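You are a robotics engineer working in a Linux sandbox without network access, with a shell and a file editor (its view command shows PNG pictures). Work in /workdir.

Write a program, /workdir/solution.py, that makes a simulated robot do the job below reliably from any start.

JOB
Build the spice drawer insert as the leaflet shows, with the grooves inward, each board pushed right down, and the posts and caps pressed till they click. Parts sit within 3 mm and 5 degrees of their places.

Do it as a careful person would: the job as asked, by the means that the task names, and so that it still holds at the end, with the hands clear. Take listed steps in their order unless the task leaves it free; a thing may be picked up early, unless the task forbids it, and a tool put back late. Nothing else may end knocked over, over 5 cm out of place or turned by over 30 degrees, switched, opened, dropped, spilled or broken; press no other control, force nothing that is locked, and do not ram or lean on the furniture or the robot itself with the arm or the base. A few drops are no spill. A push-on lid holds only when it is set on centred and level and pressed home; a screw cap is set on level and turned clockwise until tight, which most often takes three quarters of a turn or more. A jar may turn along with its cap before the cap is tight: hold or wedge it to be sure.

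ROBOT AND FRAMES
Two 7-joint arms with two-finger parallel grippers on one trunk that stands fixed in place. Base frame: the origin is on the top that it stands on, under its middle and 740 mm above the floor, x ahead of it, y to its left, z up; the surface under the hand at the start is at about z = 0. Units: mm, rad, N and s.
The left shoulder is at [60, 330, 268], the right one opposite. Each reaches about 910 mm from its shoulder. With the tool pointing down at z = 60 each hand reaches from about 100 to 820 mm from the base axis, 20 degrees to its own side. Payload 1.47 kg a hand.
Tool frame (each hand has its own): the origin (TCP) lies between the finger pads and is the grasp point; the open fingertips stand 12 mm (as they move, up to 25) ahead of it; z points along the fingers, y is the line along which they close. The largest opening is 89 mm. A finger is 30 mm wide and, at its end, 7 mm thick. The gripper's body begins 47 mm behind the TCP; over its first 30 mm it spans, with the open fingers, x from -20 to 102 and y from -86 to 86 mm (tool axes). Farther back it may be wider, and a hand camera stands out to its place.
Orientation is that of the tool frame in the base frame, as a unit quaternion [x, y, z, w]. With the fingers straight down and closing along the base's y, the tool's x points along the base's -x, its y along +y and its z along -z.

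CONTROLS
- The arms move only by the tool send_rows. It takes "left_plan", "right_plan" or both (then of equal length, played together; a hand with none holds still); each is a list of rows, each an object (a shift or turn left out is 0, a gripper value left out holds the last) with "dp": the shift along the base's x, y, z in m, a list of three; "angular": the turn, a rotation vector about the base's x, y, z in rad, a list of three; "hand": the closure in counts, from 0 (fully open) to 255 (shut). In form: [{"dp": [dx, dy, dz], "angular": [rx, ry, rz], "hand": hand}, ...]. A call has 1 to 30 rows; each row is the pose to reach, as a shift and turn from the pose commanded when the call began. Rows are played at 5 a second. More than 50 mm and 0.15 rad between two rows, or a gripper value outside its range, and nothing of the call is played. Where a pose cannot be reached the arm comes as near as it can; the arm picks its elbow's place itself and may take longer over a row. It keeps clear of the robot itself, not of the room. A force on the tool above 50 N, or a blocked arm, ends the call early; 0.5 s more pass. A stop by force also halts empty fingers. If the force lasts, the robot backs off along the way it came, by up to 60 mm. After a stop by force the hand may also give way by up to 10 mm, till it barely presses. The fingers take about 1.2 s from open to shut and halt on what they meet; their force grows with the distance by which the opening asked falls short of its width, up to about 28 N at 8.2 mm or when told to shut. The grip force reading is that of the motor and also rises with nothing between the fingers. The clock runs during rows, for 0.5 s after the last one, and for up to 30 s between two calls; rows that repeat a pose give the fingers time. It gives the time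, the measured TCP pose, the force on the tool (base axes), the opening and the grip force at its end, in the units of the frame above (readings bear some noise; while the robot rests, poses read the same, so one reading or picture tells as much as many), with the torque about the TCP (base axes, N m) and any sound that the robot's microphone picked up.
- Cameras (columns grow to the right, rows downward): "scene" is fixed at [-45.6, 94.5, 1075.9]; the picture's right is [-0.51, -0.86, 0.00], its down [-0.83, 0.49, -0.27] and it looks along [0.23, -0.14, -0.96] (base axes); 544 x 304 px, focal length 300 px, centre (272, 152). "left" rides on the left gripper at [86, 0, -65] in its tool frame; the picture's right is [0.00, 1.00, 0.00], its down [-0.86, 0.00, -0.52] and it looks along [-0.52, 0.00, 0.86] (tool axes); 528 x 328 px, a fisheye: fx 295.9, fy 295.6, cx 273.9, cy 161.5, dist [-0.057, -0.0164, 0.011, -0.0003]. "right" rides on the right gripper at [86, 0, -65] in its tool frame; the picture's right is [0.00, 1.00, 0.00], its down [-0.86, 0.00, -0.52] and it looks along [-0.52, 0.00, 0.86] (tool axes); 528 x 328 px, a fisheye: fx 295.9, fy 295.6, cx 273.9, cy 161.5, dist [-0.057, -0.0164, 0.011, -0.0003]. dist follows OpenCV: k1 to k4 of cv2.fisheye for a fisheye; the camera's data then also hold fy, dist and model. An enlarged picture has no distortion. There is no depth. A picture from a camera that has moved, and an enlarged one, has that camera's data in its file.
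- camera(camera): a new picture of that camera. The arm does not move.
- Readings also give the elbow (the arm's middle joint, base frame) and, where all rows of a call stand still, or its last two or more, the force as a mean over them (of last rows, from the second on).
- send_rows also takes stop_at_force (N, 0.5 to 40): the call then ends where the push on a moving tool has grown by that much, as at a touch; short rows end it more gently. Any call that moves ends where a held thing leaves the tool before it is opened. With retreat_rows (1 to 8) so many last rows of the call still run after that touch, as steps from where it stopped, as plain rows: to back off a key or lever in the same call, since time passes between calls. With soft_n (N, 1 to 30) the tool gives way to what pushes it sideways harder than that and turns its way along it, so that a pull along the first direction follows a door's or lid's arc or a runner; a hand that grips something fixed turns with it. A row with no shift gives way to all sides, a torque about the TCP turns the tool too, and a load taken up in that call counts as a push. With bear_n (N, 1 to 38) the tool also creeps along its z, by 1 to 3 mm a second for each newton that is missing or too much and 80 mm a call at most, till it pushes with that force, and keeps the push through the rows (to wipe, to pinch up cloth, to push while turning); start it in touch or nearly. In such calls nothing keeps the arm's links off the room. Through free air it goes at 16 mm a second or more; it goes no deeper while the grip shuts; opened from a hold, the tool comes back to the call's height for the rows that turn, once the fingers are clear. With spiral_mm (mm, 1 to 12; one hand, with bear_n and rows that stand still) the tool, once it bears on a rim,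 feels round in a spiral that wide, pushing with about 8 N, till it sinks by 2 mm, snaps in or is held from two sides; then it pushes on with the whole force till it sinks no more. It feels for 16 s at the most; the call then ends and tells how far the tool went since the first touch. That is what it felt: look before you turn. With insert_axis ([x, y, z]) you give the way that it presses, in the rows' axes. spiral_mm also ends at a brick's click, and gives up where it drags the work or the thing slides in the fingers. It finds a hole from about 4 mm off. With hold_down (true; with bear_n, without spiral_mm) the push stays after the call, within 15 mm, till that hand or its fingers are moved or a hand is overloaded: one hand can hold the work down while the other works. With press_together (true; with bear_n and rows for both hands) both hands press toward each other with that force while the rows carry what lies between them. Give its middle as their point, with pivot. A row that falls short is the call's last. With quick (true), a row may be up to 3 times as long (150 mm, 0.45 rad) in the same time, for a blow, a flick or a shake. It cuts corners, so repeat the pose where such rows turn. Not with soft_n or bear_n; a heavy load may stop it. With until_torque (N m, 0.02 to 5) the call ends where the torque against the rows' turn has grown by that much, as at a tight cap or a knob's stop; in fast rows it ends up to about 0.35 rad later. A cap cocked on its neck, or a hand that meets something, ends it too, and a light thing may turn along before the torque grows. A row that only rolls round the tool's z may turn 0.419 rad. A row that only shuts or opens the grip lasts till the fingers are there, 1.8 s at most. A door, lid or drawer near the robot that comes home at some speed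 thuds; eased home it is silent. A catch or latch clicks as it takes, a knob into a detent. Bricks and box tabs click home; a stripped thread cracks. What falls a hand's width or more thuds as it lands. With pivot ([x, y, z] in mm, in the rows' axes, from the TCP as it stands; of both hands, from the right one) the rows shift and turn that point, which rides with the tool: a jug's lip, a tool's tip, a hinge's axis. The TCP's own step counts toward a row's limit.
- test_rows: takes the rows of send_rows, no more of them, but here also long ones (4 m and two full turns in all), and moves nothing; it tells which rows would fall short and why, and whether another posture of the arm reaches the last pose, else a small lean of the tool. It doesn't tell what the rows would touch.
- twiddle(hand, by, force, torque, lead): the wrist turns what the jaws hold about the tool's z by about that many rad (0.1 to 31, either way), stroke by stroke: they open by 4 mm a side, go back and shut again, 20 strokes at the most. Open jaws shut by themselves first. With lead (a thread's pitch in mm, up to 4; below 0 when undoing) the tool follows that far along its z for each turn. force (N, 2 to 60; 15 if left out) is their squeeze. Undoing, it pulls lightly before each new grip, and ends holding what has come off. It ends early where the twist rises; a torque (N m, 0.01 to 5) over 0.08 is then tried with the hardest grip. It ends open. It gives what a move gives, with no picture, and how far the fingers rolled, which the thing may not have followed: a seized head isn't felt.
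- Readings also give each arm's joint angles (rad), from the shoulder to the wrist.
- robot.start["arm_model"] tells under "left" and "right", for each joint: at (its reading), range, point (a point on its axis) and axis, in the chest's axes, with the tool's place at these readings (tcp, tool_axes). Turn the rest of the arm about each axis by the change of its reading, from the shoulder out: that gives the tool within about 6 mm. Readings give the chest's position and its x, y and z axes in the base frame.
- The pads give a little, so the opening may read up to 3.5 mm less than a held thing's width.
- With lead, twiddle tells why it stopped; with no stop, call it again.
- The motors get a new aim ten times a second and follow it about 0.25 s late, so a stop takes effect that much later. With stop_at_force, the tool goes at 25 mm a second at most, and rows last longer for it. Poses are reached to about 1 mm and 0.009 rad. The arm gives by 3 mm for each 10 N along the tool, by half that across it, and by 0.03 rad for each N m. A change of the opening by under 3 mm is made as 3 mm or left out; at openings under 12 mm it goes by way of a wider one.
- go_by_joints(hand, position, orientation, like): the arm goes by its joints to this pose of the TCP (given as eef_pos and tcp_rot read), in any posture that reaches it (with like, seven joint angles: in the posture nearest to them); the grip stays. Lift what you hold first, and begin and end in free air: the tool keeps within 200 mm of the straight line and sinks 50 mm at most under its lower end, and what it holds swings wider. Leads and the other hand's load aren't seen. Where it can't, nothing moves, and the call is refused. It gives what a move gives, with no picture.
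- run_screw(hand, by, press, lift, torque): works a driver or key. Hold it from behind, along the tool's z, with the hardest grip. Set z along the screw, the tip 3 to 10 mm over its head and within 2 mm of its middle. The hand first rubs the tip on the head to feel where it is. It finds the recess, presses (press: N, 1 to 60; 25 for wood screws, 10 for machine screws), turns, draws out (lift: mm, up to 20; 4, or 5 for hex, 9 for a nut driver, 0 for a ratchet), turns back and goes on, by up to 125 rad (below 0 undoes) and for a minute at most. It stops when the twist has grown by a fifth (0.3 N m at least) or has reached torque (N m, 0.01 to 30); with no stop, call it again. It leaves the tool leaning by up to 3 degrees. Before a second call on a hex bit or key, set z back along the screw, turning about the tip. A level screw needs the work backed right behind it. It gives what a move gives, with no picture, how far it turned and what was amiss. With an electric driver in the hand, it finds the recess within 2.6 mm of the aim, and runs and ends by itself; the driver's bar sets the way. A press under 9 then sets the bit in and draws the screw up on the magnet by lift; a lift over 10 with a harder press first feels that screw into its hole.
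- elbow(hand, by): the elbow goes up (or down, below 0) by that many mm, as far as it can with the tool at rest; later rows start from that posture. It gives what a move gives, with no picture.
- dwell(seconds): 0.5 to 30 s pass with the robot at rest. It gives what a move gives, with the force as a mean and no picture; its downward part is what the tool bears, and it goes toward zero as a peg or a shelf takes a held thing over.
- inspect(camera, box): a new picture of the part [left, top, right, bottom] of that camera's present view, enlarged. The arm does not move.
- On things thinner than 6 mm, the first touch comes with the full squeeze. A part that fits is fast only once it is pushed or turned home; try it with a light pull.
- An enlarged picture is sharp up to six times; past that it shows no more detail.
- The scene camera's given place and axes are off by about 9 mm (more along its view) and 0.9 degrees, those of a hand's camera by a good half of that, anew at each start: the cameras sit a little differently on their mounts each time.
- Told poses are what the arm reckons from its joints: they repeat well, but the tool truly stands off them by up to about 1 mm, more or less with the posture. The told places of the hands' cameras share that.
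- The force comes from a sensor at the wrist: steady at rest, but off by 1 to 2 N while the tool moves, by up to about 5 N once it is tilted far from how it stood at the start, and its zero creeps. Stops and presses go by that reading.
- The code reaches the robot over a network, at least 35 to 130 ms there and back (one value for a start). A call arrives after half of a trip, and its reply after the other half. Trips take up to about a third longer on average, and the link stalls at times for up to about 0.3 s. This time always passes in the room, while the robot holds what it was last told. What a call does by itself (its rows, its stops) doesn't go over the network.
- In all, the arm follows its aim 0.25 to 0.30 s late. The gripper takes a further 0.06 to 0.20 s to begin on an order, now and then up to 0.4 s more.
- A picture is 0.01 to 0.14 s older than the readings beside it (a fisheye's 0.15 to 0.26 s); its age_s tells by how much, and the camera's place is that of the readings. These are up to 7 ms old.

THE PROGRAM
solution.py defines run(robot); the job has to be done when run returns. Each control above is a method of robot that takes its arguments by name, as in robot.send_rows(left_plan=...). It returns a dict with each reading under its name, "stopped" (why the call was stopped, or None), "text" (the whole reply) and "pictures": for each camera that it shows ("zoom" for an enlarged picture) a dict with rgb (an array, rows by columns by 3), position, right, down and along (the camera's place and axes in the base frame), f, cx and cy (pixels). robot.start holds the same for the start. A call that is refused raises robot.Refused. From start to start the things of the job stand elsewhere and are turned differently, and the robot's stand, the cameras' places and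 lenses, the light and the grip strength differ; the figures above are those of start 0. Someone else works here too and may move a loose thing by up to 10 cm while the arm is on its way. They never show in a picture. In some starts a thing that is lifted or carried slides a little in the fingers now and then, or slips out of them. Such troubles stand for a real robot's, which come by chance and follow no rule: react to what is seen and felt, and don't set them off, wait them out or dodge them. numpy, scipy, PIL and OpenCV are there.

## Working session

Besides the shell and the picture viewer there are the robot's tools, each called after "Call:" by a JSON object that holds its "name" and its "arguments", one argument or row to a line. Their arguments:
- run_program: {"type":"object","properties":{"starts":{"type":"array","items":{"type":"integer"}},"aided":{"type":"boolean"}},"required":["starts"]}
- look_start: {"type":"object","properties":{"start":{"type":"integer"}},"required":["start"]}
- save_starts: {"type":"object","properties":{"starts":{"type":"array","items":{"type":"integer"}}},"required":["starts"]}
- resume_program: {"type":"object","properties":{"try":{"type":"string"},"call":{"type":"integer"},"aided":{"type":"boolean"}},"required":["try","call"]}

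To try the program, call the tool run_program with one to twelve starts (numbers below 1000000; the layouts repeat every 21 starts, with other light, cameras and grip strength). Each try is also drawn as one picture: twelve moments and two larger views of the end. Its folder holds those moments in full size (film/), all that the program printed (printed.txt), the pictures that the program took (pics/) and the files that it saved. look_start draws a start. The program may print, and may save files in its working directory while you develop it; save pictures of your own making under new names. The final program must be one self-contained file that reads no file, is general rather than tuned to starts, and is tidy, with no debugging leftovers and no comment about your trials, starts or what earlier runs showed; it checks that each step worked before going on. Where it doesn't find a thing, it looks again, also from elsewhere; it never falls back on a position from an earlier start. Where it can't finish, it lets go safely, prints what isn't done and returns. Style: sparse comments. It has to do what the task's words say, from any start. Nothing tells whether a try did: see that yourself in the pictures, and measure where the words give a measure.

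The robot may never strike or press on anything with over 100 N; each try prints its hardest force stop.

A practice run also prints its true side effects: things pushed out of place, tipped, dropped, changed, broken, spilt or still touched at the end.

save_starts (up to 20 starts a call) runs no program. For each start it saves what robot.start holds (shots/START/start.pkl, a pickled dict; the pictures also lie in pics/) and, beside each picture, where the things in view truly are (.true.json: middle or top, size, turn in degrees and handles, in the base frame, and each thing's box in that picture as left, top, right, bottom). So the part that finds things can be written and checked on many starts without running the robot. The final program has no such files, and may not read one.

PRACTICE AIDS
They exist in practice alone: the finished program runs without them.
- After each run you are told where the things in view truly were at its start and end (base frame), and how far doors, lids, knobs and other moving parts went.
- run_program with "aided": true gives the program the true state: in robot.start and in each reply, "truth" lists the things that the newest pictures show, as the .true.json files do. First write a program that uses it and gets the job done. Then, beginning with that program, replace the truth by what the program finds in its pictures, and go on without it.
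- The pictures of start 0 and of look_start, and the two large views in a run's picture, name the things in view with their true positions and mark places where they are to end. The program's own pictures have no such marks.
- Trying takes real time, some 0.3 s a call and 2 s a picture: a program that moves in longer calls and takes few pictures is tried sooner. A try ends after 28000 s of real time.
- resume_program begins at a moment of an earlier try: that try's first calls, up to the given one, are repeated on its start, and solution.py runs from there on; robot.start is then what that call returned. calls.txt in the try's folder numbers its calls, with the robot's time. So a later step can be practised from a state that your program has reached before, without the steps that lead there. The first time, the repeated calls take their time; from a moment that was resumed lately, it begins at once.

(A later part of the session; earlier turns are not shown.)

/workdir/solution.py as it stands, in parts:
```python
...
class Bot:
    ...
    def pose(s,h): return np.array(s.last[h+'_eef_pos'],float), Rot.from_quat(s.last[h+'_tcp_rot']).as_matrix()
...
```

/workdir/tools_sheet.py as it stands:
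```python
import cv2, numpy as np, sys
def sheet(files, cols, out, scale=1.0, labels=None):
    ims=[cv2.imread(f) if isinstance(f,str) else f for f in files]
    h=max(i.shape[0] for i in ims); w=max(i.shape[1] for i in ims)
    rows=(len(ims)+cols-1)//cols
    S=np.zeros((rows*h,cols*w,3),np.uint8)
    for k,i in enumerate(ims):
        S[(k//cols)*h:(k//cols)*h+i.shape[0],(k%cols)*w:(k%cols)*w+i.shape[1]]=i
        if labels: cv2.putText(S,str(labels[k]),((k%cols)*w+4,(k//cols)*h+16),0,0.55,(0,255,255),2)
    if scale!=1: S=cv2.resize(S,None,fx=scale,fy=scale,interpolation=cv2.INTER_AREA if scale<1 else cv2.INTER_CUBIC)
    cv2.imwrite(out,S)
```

View /workdir/tmp/s2.png

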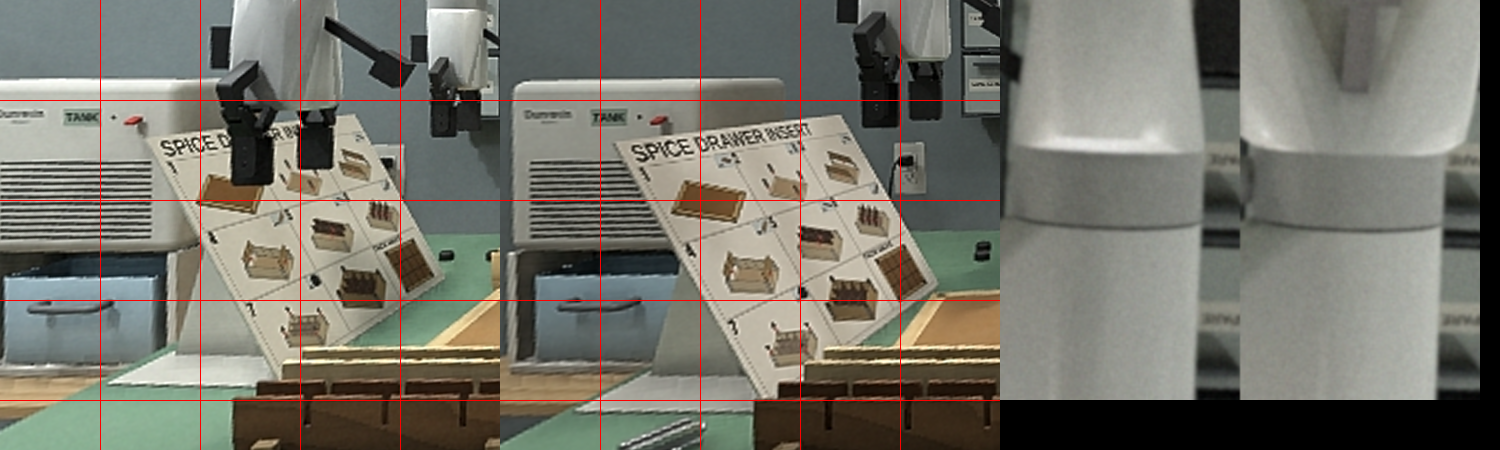

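```bash
mkdir -p /workdir/src; cd /workdir; cat > src/a_core.py <<'E'
"""Builds the spice drawer insert: posts, sides, dividers and caps, in the leaflet's order."""
import itertools

import cv2
import numpy as np
from scipy.ndimage import gaussian_filter1d
from scipy.optimize import least_squares
from scipy.spatial.transform import Rotation

DOWN = np.diag([-1.0, 1.0, -1.0])
LENS = np.array([[0.0, -0.8561, -0.5168, 85.9], [1.0, 0.0, 0.0, -0.5],
                 [0.0, -0.5168, 0.8561, -64.5], [0.0, 0.0, 0.0, 1.0]])
TIP = 25.3


class Trouble(Exception):
    """A step did not go as planned."""


class Slipped(Trouble):
    """The held part has left the fingers."""


# ---------------------------------------------------------------- geometry

def rot(axis, deg):
    return Rotation.from_euler(axis, deg, degrees=True).as_matrix()


def frame(p=(0, 0, 0), R=None):
    T = np.eye(4)
    T[:3, 3] = p
    if R is not None:
        T[:3, :3] = R
    return T


def flat(x, y, yaw=0.0, z=0.0):
    return frame((x, y, z), rot('z', yaw))


def inv(T):
    return frame(-T[:3, :3].T @ T[:3, 3], T[:3, :3].T)


def apply(T, P):
    return np.asarray(P, float) @ T[:3, :3].T + T[:3, 3]


def moved(T, dx=0.0, dy=0.0, dz=0.0):
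    return frame((dx, dy, dz)) @ T


def at_height(T, z):
    return moved(T, dz=z - T[2, 3])


def twist(v):
    """Frame from a shift in mm and a rotation vector in mrad."""
    return frame(v[:3], Rotation.from_rotvec(np.asarray(v[3:6]) / 1000).as_matrix())


def gap(A, B):
    """Shift and rotation vector that take A to B."""
    return B[:3, 3] - A[:3, 3], Rotation.from_matrix(B[:3, :3] @ A[:3, :3].T).as_rotvec()


def blend(A, B, t):
    d, w = gap(A, B)
    return frame(A[:3, 3] + t * d, Rotation.from_rotvec(t * w).as_matrix() @ A[:3, :3])


def norm(v):
    return np.linalg.norm(v, axis=-1)


def wrap(deg, period=360.0):
    return (deg + period / 2) % period - period / 2


def yaw_of(T):
    return np.degrees(np.arctan2(T[1, 0], T[0, 0]))


def wrist(yaw, lean=0.0):
    """Tool axes; a positive lean raises the camera's side."""
    return rot('z', yaw) @ rot('y', lean) @ DOWN


def wrist_angles(T):
    """Yaw and lean of a tool whose jaws close level."""
    yaw = np.degrees(np.arctan2(-T[0, 1], T[1, 1]))
    z = rot('z', -yaw) @ T[:3, 2]
    return yaw, np.degrees(np.arctan2(-z[0], -z[2]))


def view_pose(point, dist, yaw, lean, above=6.0):
    """Tool pose from which the point shows a little above the picture's middle."""
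    R = wrist(yaw, lean)
    a = np.radians(above)
    return frame(np.asarray(point, float) - R @ apply(LENS, (0, -dist * np.sin(a), dist * np.cos(a))), R)


def box(T, lo, hi):
    lo, hi = np.array(lo, float), np.array(hi, float)
    return T @ frame((lo + hi) / 2), np.abs(hi - lo) / 2


def hidden(eye, P, boxes, grow=0.0):
    """Which points lie behind one of the boxes as seen from the eye."""
    out = np.zeros(P.shape[:-1], bool)
    for T, half in boxes:
        o = (eye - T[:3, 3]) @ T[:3, :3]
        d = (P - eye) @ T[:3, :3]
        d = np.where(np.abs(d) < 1e-9, 1e-9, d)
        a, b = (-half - grow - o) / d, (half + grow - o) / d
        near, far = np.minimum(a, b).max(-1), np.maximum(a, b).min(-1)
        out |= (near < far) & (far > 0) & (near < 1)
    return out


def tip_reach(width):
    return float(np.interp(width, [0, 25, 47, 68, 89], [24.6, TIP, 23.6, 19.2, 12.3]))


def finger_boxes(width):
    tip, boxes = tip_reach(width), []
    for s in (1, -1):
        y = width / 2
        boxes += [box(np.eye(4), (-16.5, s * y, tip - 42), (16.5, s * (y + 7), tip)),
                  box(np.eye(4), (-8, s * y, tip - 42), (8, s * (y + 13), tip - 11)),
                  box(np.eye(4), (-17, s * y, tip - 62), (17, s * (y + 19), tip - 40)),
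                  box(np.eye(4), (-17, s * y, tip - 95), (17, s * min(y + 53, 87), tip - 58))]
    return boxes


E
cat > src/b_arm.py <<'E'
# ---------------------------------------------------------------- pictures

class View:
    """A hand camera's picture, with the tool pose that it was taken from."""

    def __init__(self, pic, mount, width):
        self.rgb = np.asarray(pic['rgb'], np.float32)
        u, _, v = np.linalg.svd(np.array([pic['right'], pic['down'], pic['along']], float).T)
        self.told = frame(pic['position'], u @ v)
        self.tool = self.told @ inv(LENS)
        self.dist = pic.get('dist') if pic.get('model') == 'fisheye' else None
        self.f = np.array([pic['f'], pic.get('fy') or pic['f']], float)
        self.c = np.array([pic['cx'], pic['cy']], float) - (0.0 if self.dist is None else 0.45)
        self.size = np.array(self.rgb.shape[1::-1])
        self.fingers = [(self.tool @ T, half) for T, half in finger_boxes(width)]
        self.maps = {}
        self.remount(mount)

    def remount(self, mount):
        self.cam = self.told @ twist(mount)
        self.eye = self.cam[:3, 3]

    def px(self, P, cam=None):
        cam = self.cam if cam is None else cam
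        q = (np.asarray(P, float) - cam[:3, 3]) @ cam[:3, :3]
        if self.dist is None:
            return self.c + self.f * q[..., :2] / np.maximum(q[..., 2:], 1e-3)
        r = np.maximum(np.hypot(q[..., 0], q[..., 1]), 1e-9)
        a = np.minimum(np.arctan2(r, q[..., 2]), 1.5)
        k, a2 = self.dist, a * a
        a = a * (1 + a2 * (k[0] + a2 * (k[1] + a2 * (k[2] + a2 * k[3]))))
        return self.c + self.f * q[..., :2] * (a / r)[..., None]

    def inside(self, uv, margin=1.0):
        ok = ((uv >= margin) & (uv <= self.size - 1 - margin)).all(-1)
        return ok if self.dist is None else ok & (norm(uv - self.c) < 285 - margin)

    def sample(self, image, uv):
        shape = uv.shape[:-1]
        uv = uv.reshape(-1, 2).astype(np.float32)
        n = len(uv)
        uv = np.concatenate([uv, np.zeros((-n % 1024, 2), np.float32)]).reshape(-1, 1024, 2)
        out = cv2.remap(image, uv, None, cv2.INTER_LINEAR, borderMode=cv2.BORDER_REPLICATE)
        return out.reshape((-1,) + image.shape[2:])[:n].reshape(shape + image.shape[2:])


# ---------------------------------------------------------------- arms

class Arm:
    """One arm: keeps track of the commanded pose and turns paths into rows."""

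    def __init__(self, robot, name):
        self.robot, self.name = robot, name
        self.side = 1 if name == 'left' else -1
        chest = np.array(robot.start['chest position'], float)
        self.shoulder = chest + robot.start['arm_model'][name]['point'][0]
        self.mount = np.zeros(6)
        self.read(robot.start)
        self.aim = self.pose

    def read(self, reply):
        key = self.name + '_'
        self.pose = frame(reply[key + 'eef_pos'], Rotation.from_quat(reply[key + 'tcp_rot']).as_matrix())
        self.force = np.array(reply[key + 'ft_force'], float)
        self.torque = np.array(reply[key + 'wrist_torque'], float)
        self.width = float(reply[key + 'grip_width'])
        self.squeeze = float(reply[key + 'grip_force'])
        self.joints = np.array(reply[key + 'joint angles'], float)
        self.text = reply['text']

    def rows(self, poses, hand=None):
        rows = []
        for T in poses:
            d, w = gap(self.aim, T)
            rows.append({'dp': (d / 1000).tolist(), 'angular': w.tolist()})
            if hand is not None:
                rows[-1]['hand'] = int(hand)
        return {self.name + '_plan': rows}

    def send(self, poses, hand=None, **options):
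        """Plays one call; returns whether it ended at a touch that was asked for."""
        try:
            reply = self.robot.send_rows(**self.rows(poses, hand), **options)
        except self.robot.Refused as why:
            raise Trouble(f'a move was refused: {why}') from None
        self.read(reply)
        stop = reply['stopped'] or ''
        short = 'out of reach' in self.text
        self.aim = self.pose if stop or short or 'bear_n' in options else poses[-1]
        if 'left the tool' in stop:
            raise Slipped('the part slipped out of the fingers')
        if short:
            raise Trouble(f'the {self.name} arm fell short')
        if stop and 'as much as was asked' not in stop and not options.get('spiral_mm'):
            raise Trouble(stop)
        return bool(stop)

    def follow(self, path, step=36.0, turn=0.11, hand=None, **options):
        """Moves along straight lines through the poses; True where a touch ended it."""
        poses, last = [], self.aim
        for T in path:
            d, w = gap(last, T)
            n = max(1, int(np.ceil(max(norm(d) / step, norm(w) / turn))))
            poses += [blend(last, T, k / n) for k in range(1, n + 1)]
            last = T
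        calls = int(np.ceil(len(poses) / 26))
        for chunk in np.array_split(np.arange(len(poses)), calls):
            if self.send([poses[k] for k in chunk], hand, **options):
                return True
        d, w = gap(self.aim, self.pose)
        if norm(self.force) < 3:
            self.aim = blend(self.aim, self.pose, 1.0 if norm(d) > 2.5 or norm(w) > 0.02 else 0.25)
        return False

    def reaches(self, path):
        try:
            return 'every row is in reach' in self.robot.test_rows(**self.rows(path))['text']
        except self.robot.Refused:
            return False

    def open_to(self, width):
        self.send([self.aim], hand=round(float(np.clip((88.7 - width) / 0.3495, 0, 255))))

    def shut(self):
        self.send([self.aim], hand=255)

    def jump(self, T, like):
        """Goes by the joints to a pose in free air, in the posture nearest to the given one."""
        try:
            reply = self.robot.go_by_joints(hand=self.name, position=T[:3, 3].tolist(), like=list(like),
                                            orientation=Rotation.from_matrix(T[:3, :3]).as_quat().tolist())
        except self.robot.Refused:
            return False
        self.read(reply)
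        self.aim = self.pose
        return not reply['stopped']

    def look(self):
        return View(self.robot.camera(camera=self.name)['pictures'][self.name], self.mount, self.width)

    def zoom(self, view, P, margin=8):
        """An enlarged picture of the part of the view that holds the points, or None."""
        uv = view.px(P)
        uv = uv[view.inside(uv, -margin)]
        if not len(uv):
            return None
        half = min(max(np.ptp(uv, axis=0).max() / 2 + margin, 36), 160)
        mid = np.clip((uv.min(0) + uv.max(0)) / 2, half, view.size - 1 - half)
        reply = self.robot.inspect(camera=self.name, box=[int(v) for v in (*(mid - half), *(mid + half))])
        return View(reply['pictures']['zoom'], self.mount, self.width)


E
cat > exp/devwrap.py <<'E'

# ---- dev wrapper
import pickle as _pk, time as _tm
np.set_printoptions(precision=2, suppress=True, linewidth=220)
class _Rec:
    def __init__(s, robot):
        s._r=robot; s.start=robot.start; s.Refused=robot.Refused; s._f=open('calls.pkl','wb'); s._n=0
        _pk.dump(('start',{},s._pack(robot.start)),s._f)
    def _pack(s,r):
        r=dict(r); r['pictures']={k:dict(p,rgb=cv2.imencode('.png',p['rgb'])[1]) for k,p in (r.get('pictures') or {}).items()}
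        return r
    def __getattr__(s,name):
        fn=getattr(s._r,name)
        def call(**kw):
            s._n+=1
            try: r=fn(**kw)
            except s.Refused as e:
                _pk.dump((name,kw,str(e)),s._f); s._f.flush(); raise
            _pk.dump((name,kw,s._pack(r)),s._f); s._f.flush()
            return r
        return call
_run=run
def run(robot):
    global REC
    REC=_Rec(robot); t=_tm.time(); c=_tm.process_time()
    try: _run(REC)
    finally: print('real %.0f s, cpu %.0f s'%(_tm.time()-t,_tm.process_time()-c))
E
cat > exp/survey0.py <<'E'
def run(robot):
    L,R=Arm(robot,'left'),Arm(robot,'right')
    for a in (L,R):
        p=a.pose[:3,3]
        a.follow([frame((min(p[0],380),p[1],370),a.pose[:3,:3])],step=45)
    for a in (L,R):
        print(a.name,a.joints)
        print(a.jump(frame((330,330*a.side,350),wrist(90*a.side)),[0,-.4,0,2.0,0,1.5,-1.57]),a.joints,a.pose[:3,3],a.text.split('\n')[-3:])
    def go(a,tag,T):
        try: a.follow([T],step=45,turn=0.14)
        except Trouble as e: print('trouble',e,[l for l in a.text.split('\n') if 'reach' in l])
        v=a.look(); print(tag,REC._n,a.joints,a.pose[:3,3])
        return v
    c=(310,-185,12)
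    for k,(yaw,lean,dist) in enumerate([(-90,24,430),(-20,22,330),(-90,0,300),(-160,24,330),(-110,40,270)]):
        go(R,'Rcal%d'%k,view_pose(c,dist,yaw,lean))
    go(R,'Rrack',view_pose((300,-450,30),330,-110,24))
    go(R,'Rcap0',view_pose((400,-590,0),400,-110,24))
    go(R,'Rcap1',view_pose((130,-600,0),400,-160,24))
    R.follow([frame((250,-560,330),wrist(-130))],step=45,turn=.14)
    go(L,'Lpost0',view_pose((440,200,0),420,90,24))
    go(L,'Lpost1',view_pose((170,170,0),400,70,24))
    go(L,'Lpost2',view_pose((270,250,0),420,150,10))
    for k,(yaw,lean,dist) in enumerate([(180,20,340),(90,35,340),(0,20,330)]):
        if k==1: c=(310,-150,12)
        go(L,'Lcal%d'%k,view_pose(c,dist,yaw,lean))
E
cat src/a_core.py src/b_arm.py exp/survey0.py exp/devwrap.py > solution.py
```

```text
(no output)
```

Call:
{"name": "run_program", "arguments": {
  "starts": [10],
  "aided": true
}}

```text
start 10: the program ran to its end; ended at 48 s after 33 calls; force stops 0; side effects: none; picture: runs/011_start10/film.png
truly, at the start (base frame, mm): insert base middle [282.0, -166.0, 6.0], turned -93.0 degrees; long side middle [310.0, 55.0, 28.0], turned 0.0 degrees; short side middle [275.0, -380.0, 28.0], turned 0.0 degrees; long divider middle [310.0, 125.0, 25.0], turned 0.0 degrees; long side middle [310.0, 20.0, 28.0], turned 0.0 degrees; short side middle [275.0, -415.0, 28.0], turned -180.0 degrees; long divider middle [310.0, 90.0, 25.0], turned 0.0 degrees; short divider middle [275.0, -450.0, 25.0], turned 0.0 degrees; short divider middle [275.0, -485.0, 25.0], turned 0.0 degrees; short divider middle [275.0, -520.0, 25.0], turned 0.0 degrees; corner post middle [124.0, 203.0, 11.0], turned -170.0 degrees; post cap middle [66.0, -607.0, 8.0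], turned 87.0 degrees; corner post middle [260.0, 190.0, 39.0], turned -90.0 degrees; post cap middle [266.0, -575.0, 8.0], turned 89.0 degrees; corner post middle [321.0, 245.0, 11.0], turned 180.0 degrees; post cap middle [425.0, -461.0, 8.0], turned -80.0 degrees
truly, at the end (base frame, mm): insert base middle [282.0, -166.0, 6.0], turned -93.0 degrees; long side middle [310.0, 55.0, 28.0], turned 0.0 degrees; short side middle [275.0, -380.0, 28.0], turned 0.0 degrees; long divider middle [310.0, 125.0, 25.0], turned 0.0 degrees; long side middle [310.0, 20.0, 28.0], turned 0.0 degrees; short side middle [275.0, -415.0, 28.0], turned -180.0 degrees; long divider middle [310.0, 90.0, 25.0], turned 0.0 degrees; short divider middle [275.0, -450.0, 25.0], turned 0.0 degrees; short divider middle [275.0, -485.0, 25.0], turned 0.0 degrees; short divider middle [275.0, -520.0, 25.0], turned 0.0 degrees; corner post middle [124.0, 203.0, 11.0], turned -170.0 degrees; post cap middle [66.0, -607.0, 8.0], turned 87.0 degrees; corner post middle [260.0, 190.0, 39.0], turned -90.0 degrees; post cap middle [266.0, -575.0, 8.0], turned 89.0 degrees; corner post middle [321.0, 245.0, 11.0], turned 180.0 degrees; post cap middle [425.0, -461.0, 8.0], turned -80.0 degrees
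left [ 0.63 -0.2   0.07  1.84  0.01  1.49 -2.45]
True [ 0.03 -0.7  -0.02  2.29 -0.01  1.55 -1.56] [329.9 330.1 349.4] ['right_elbow: [49.0, -308.8, 564.8]', 'chest position: [-0.1, -0.1, 268.1]', 'chest axes: [[1.0, 0.0001, 0.0], [-0.0001, 1.0, 0.0], [0.0, 0.0, 1.0]]']
right [-1.21 -0.26 -0.07  1.9  -0.02  1.5   1.87]
True [ 0.04 -0.7  -0.03  2.29 -0.02  1.55 -1.55] [ 329.8 -330.   350.1] ['right_elbow: [-89.9, -338.3, 525.0]', 'chest position: [-0.1, -0.1, 268.1]', 'chest axes: [[1.0, 0.0, 0.0], [0.0, 1.0, 0.0], [0.0, 0.0, 1.0]]']
Rcal0 6 [ 0.13 -0.79 -0.07  2.41  0.36  1.5  -1.51] [ 310.7 -228.4  348.1]
Rcal1 8 [ 0.46 -0.28 -0.18  2.25  0.18  1.49 -2.53] [ 346.  -197.2  249. ]
Rcal2 10 [ 0.29 -0.57  0.31  2.56  0.18  1.13 -1.09] [ 310.  -143.7  218.8]
Rcal3 12 [ 0.13 -1.42  0.4   2.94  0.46  1.19 -0.15] [ 266.9 -201.5  247.3]
Rcal4 14 [-0.15 -1.07 -0.3   3.1   0.49  1.11 -1.76] [ 278.3 -273.5  168.6]
Rrack 16 [-0.28 -0.63 -0.52  2.44  0.1   1.41 -1.94] [ 284.8 -493.5  266.1]
Rcap0 18 [-0.17  0.07 -0.79  1.77  0.38  1.58 -2.24] [ 384.8 -631.5  306.6]
Rcap1 20 [-0.75 -0.79 -0.74  2.33 -0.08  1.49 -1.65] [  87.6 -614.8  305.9]
Lpost0 23 [ 0.14 -0.34 -0.13  2.15  0.38  1.34 -1.64] [439.7 243.8 326.5]
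Lpost1 25 [ 0.2  -1.17 -0.04  2.66  0.38  1.72 -1.69] [185.1 211.3 307.7]
Lpost2 27 [-0.35 -1.03  0.4   2.48  0.44  1.51 -0.63] [301.9 231.3 328. ]
Lcal0 29 [ 0.7   0.25  0.66  1.73 -0.54  1.18  1.54] [ 281.7 -184.8  261.6]
Lcal1 31 [ 0.99 -0.31 -0.08  2.49  0.67  0.56 -1.17] [309.3 -58.5 244.1]
Lcal2 33 [ 1.03  0.47 -0.15  1.35  0.34  1.56 -2.29] [ 339.6 -149.5  250.3]
real 40 s, cpu 0 s
```

```bash
cd /workdir; D=$(ls -d runs/*/ | tail -1); cat $D/printed.txt | tr -s ' ' | cut -c1-260; python3 - <<E
from tools_sheet import *
import glob
f=sorted(glob.glob('$D/pics/*.png'))[3:]
sheet(f,4,'tmp/s2.png',scale=0.75,labels=range(len(f)))
E
```

```text
left [ 0.63 -0.2 0.07 1.84 0.01 1.49 -2.45]
True [ 0.03 -0.7 -0.02 2.29 -0.01 1.55 -1.56] [329.9 330.1 349.4] ['right_elbow: [49.0, -308.8, 564.8]', 'chest position: [-0.1, -0.1, 268.1]', 'chest axes: [[1.0, 0.0001, 0.0], [-0.0001, 1.0, 0.0], [0.0, 0.0, 1.0]]']
right [-1.21 -0.26 -0.07 1.9 -0.02 1.5 1.87]
True [ 0.04 -0.7 -0.03 2.29 -0.02 1.55 -1.55] [ 329.8 -330. 350.1] ['right_elbow: [-89.9, -338.3, 525.0]', 'chest position: [-0.1, -0.1, 268.1]', 'chest axes: [[1.0, 0.0, 0.0], [0.0, 1.0, 0.0], [0.0, 0.0, 1.0]]']
Rcal0 6 [ 0.13 -0.79 -0.07 2.41 0.36 1.5 -1.51] [ 310.7 -228.4 348.1]
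Rcal1 8 [ 0.46 -0.28 -0.18 2.25 0.18 1.49 -2.53] [ 346. -197.2 249. ]
Rcal2 10 [ 0.29 -0.57 0.31 2.56 0.18 1.13 -1.09] [ 310. -143.7 218.8]
Rcal3 12 [ 0.13 -1.42 0.4 2.94 0.46 1.19 -0.15] [ 266.9 -201.5 247.3]
Rcal4 14 [-0.15 -1.07 -0.3 3.1 0.49 1.11 -1.76] [ 278.3 -273.5 168.6]
Rrack 16 [-0.28 -0.63 -0.52 2.44 0.1 1.41 -1.94] [ 284.8 -493.5 266.1]
Rcap0 18 [-0.17 0.07 -0.79 1.77 0.38 1.58 -2.24] [ 384.8 -631.5 306.6]
Rcap1 20 [-0.75 -0.79 -0.74 2.33 -0.08 1.49 -1.65] [ 87.6 -614.8 305.9]
Lpost0 23 [ 0.14 -0.34 -0.13 2.15 0.38 1.34 -1.64] [439.7 243.8 326.5]
Lpost1 25 [ 0.2 -1.17 -0.04 2.66 0.38 1.72 -1.69] [185.1 211.3 307.7]
Lpost2 27 [-0.35 -1.03 0.4 2.48 0.44 1.51 -0.63] [301.9 231.3 328. ]
Lcal0 29 [ 0.7 0.25 0.66 1.73 -0.54 1.18 1.54] [ 281.7 -184.8 261.6]
Lcal1 31 [ 0.99 -0.31 -0.08 2.49 0.67 0.56 -1.17] [309.3 -58.5 244.1]
Lcal2 33 [ 1.03 0.47 -0.15 1.35 0.34 1.56 -2.29] [ 339.6 -149.5 250.3]
real 40 s, cpu 0 s
```

View /workdir/tmp/s2.png

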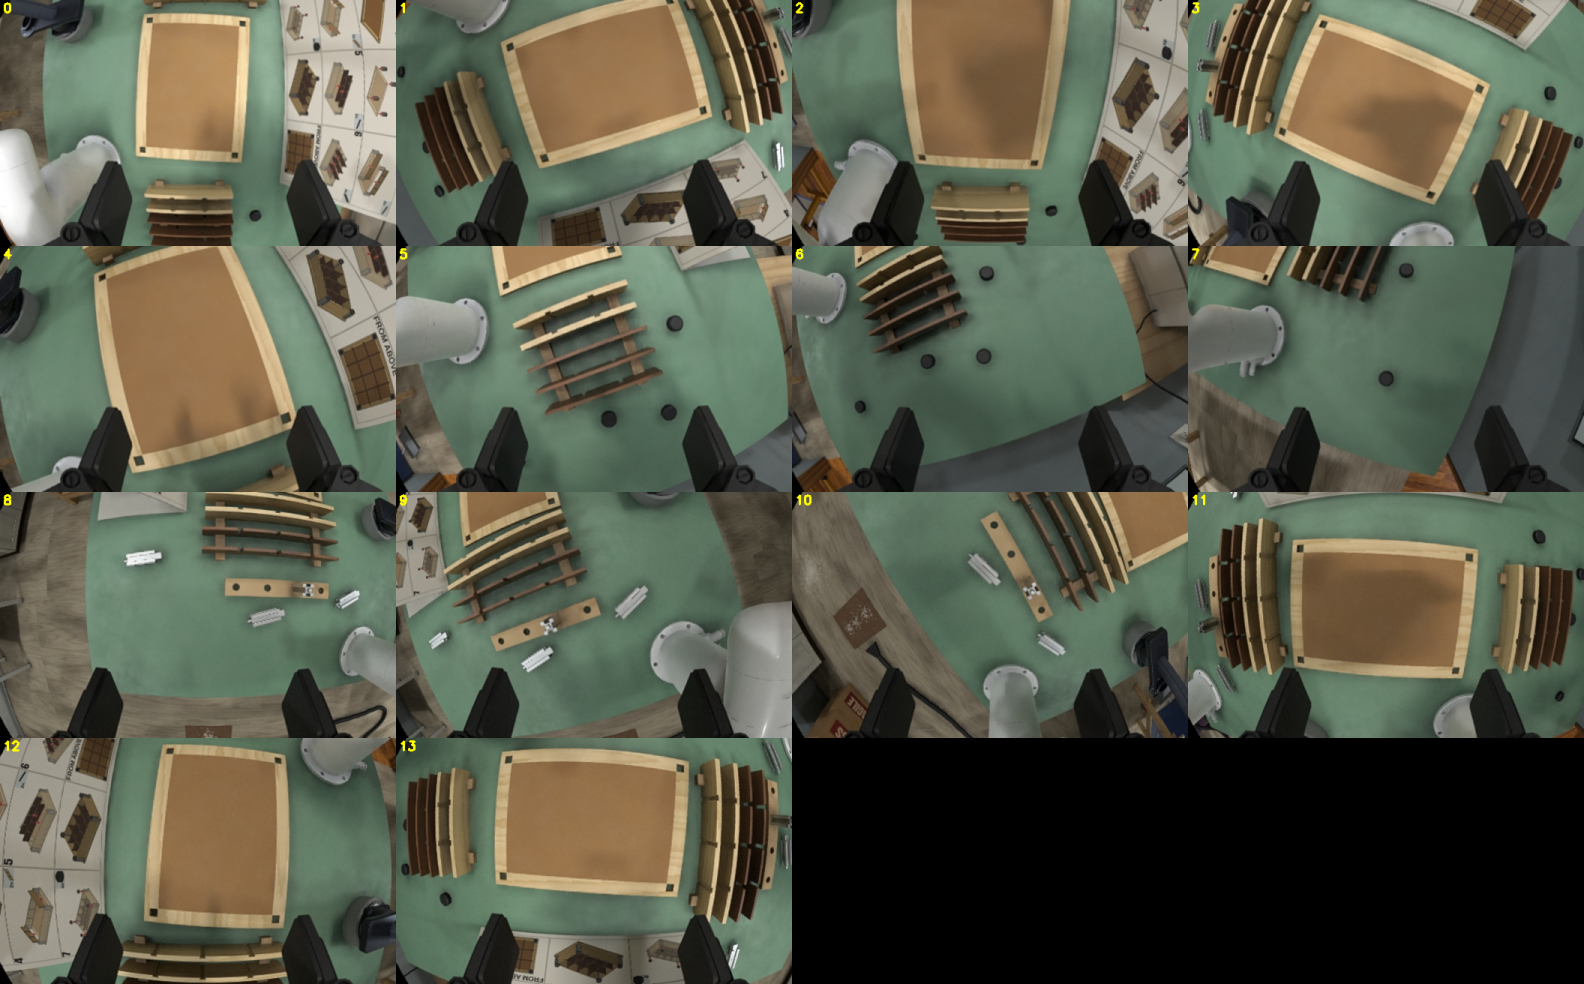

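```bash
cd /workdir && ls -la . src exp runs && cat src/a_core.py
```

```text
.:
total 60
drwxr-xr-x  9 agent agent  4096 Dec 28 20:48 .
drwxr-xr-x 22 root  root   4096 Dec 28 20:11 ..
drwxr-xr-x  2 agent agent  4096 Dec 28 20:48 exp
-rw-r--r--  1 agent agent  1181 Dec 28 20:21 geo.py
drwxr-xr-x  2 agent agent  4096 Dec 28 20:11 pics
drwxr-xr-x 11 agent agent  4096 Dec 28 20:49 runs
drwxr-xr-x 42 agent agent  4096 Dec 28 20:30 shots
-rw-r--r--  1 agent agent 12883 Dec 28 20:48 solution.py
drwxr-xr-x  2 agent agent  4096 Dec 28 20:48 src
drwxr-xr-x  3 agent agent  4096 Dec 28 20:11 start0
drwxr-xr-x  2 agent agent  4096 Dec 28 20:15 tmp
-rw-r--r--  1 agent agent   644 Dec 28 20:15 tools_sheet.py

exp:
total 32
drwxr-xr-x 2 agent agent 4096 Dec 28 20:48 .
drwxr-xr-x 9 agent agent 4096 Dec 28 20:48 ..
-rw-r--r-- 1 agent agent 4695 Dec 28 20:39 ba0.py
-rw-r--r-- 1 agent agent 1015 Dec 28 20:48 devwrap.py
-rw-r--r-- 1 agent agent 2066 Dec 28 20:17 lib0.py
-rw-r--r-- 1 agent agent 3522 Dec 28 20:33 lib1.py
-rw-r--r-- 1 agent agent 1340 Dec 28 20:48 survey0.py

runs:
total 44
drwxr-xr-x 11 agent agent 4096 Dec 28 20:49 .
drwxr-xr-x  9 agent agent 4096 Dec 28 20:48 ..
drwxr-xr-x  3 agent agent 4096 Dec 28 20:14 002_start1
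drwxr-xr-x  4 agent agent 4096 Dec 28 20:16 003_start9
drwxr-xr-x  4 agent agent 4096 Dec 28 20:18 004_start0
drwxr-xr-x  4 agent agent 4096 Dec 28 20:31 006_start0
drwxr-xr-x  4 agent agent 4096 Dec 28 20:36 007_start0
drwxr-xr-x  4 agent agent 4096 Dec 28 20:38 008_start0
drwxr-xr-x  4 agent agent 4096 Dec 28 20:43 009_start0
drwxr-xr-x  4 agent agent 4096 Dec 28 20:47 010_start0
drwxr-xr-x  4 agent agent 4096 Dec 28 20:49 011_start10

src:
total 20
drwxr-xr-x 2 agent agent 4096 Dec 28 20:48 .
drwxr-xr-x 9 agent agent 4096 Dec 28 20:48 ..
-rw-r--r-- 1 agent agent 3793 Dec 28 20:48 a_core.py
-rw-r--r-- 1 agent agent 6735 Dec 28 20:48 b_arm.py
"""Builds the spice drawer insert: posts, sides, dividers and caps, in the leaflet's order."""
import itertools

import cv2
import numpy as np
from scipy.ndimage import gaussian_filter1d
from scipy.optimize import least_squares
from scipy.spatial.transform import Rotation

DOWN = np.diag([-1.0, 1.0, -1.0])
LENS = np.array([[0.0, -0.8561, -0.5168, 85.9], [1.0, 0.0, 0.0, -0.5],
                 [0.0, -0.5168, 0.8561, -64.5], [0.0, 0.0, 0.0, 1.0]])
TIP = 25.3


class Trouble(Exception):
    """A step did not go as planned."""


class Slipped(Trouble):
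    """The held part has left the fingers."""


# ---------------------------------------------------------------- geometry

def rot(axis, deg):
    return Rotation.from_euler(axis, deg, degrees=True).as_matrix()


def frame(p=(0, 0, 0), R=None):
    T = np.eye(4)
    T[:3, 3] = p
    if R is not None:
        T[:3, :3] = R
    return T


def flat(x, y, yaw=0.0, z=0.0):
    return frame((x, y, z), rot('z', yaw))


def inv(T):
    return frame(-T[:3, :3].T @ T[:3, 3], T[:3, :3].T)


def apply(T, P):
    return np.asarray(P, float) @ T[:3, :3].T + T[:3, 3]


def moved(T, dx=0.0, dy=0.0, dz=0.0):
    return frame((dx, dy, dz)) @ T


def at_height(T, z):
    return moved(T, dz=z - T[2, 3])


def twist(v):
    """Frame from a shift in mm and a rotation vector in mrad."""
    return frame(v[:3], Rotation.from_rotvec(np.asarray(v[3:6]) / 1000).as_matrix())


def gap(A, B):
    """Shift and rotation vector that take A to B."""
    return B[:3, 3] - A[:3, 3], Rotation.from_matrix(B[:3, :3] @ A[:3, :3].T).as_rotvec()


def blend(A, B, t):
    d, w = gap(A, B)
    return frame(A[:3, 3] + t * d, Rotation.from_rotvec(t * w).as_matrix() @ A[:3, :3])


def norm(v):
    return np.linalg.norm(v, axis=-1)


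def wrap(deg, period=360.0):
    return (deg + period / 2) % period - period / 2


def yaw_of(T):
    return np.degrees(np.arctan2(T[1, 0], T[0, 0]))


def wrist(yaw, lean=0.0):
    """Tool axes; a positive lean raises the camera's side."""
    return rot('z', yaw) @ rot('y', lean) @ DOWN


def wrist_angles(T):
    """Yaw and lean of a tool whose jaws close level."""
    yaw = np.degrees(np.arctan2(-T[0, 1], T[1, 1]))
    z = rot('z', -yaw) @ T[:3, 2]
    return yaw, np.degrees(np.arctan2(-z[0], -z[2]))


def view_pose(point, dist, yaw, lean, above=6.0):
    """Tool pose from which the point shows a little above the picture's middle."""
    R = wrist(yaw, lean)
    a = np.radians(above)
    return frame(np.asarray(point, float) - R @ apply(LENS, (0, -dist * np.sin(a), dist * np.cos(a))), R)


def box(T, lo, hi):
    lo, hi = np.array(lo, float), np.array(hi, float)
    return T @ frame((lo + hi) / 2), np.abs(hi - lo) / 2


def hidden(eye, P, boxes, grow=0.0):
    """Which points lie behind one of the boxes as seen from the eye."""
    out = np.zeros(P.shape[:-1], bool)
    for T, half in boxes:
        o = (eye - T[:3, 3]) @ T[:3, :3]
        d = (P - eye) @ T[:3, :3]
        d = np.where(np.abs(d) < 1e-9, 1e-9, d)
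        a, b = (-half - grow - o) / d, (half + grow - o) / d
        near, far = np.minimum(a, b).max(-1), np.maximum(a, b).min(-1)
        out |= (near < far) & (far > 0) & (near < 1)
    return out


def tip_reach(width):
    return float(np.interp(width, [0, 25, 47, 68, 89], [24.6, TIP, 23.6, 19.2, 12.3]))


def finger_boxes(width):
    tip, boxes = tip_reach(width), []
    for s in (1, -1):
        y = width / 2
        boxes += [box(np.eye(4), (-16.5, s * y, tip - 42), (16.5, s * (y + 7), tip)),
                  box(np.eye(4), (-8, s * y, tip - 42), (8, s * (y + 13), tip - 11)),
                  box(np.eye(4), (-17, s * y, tip - 62), (17, s * (y + 19), tip - 40)),
                  box(np.eye(4), (-17, s * y, tip - 95), (17, s * min(y + 53, 87), tip - 58))]
    return boxes
```

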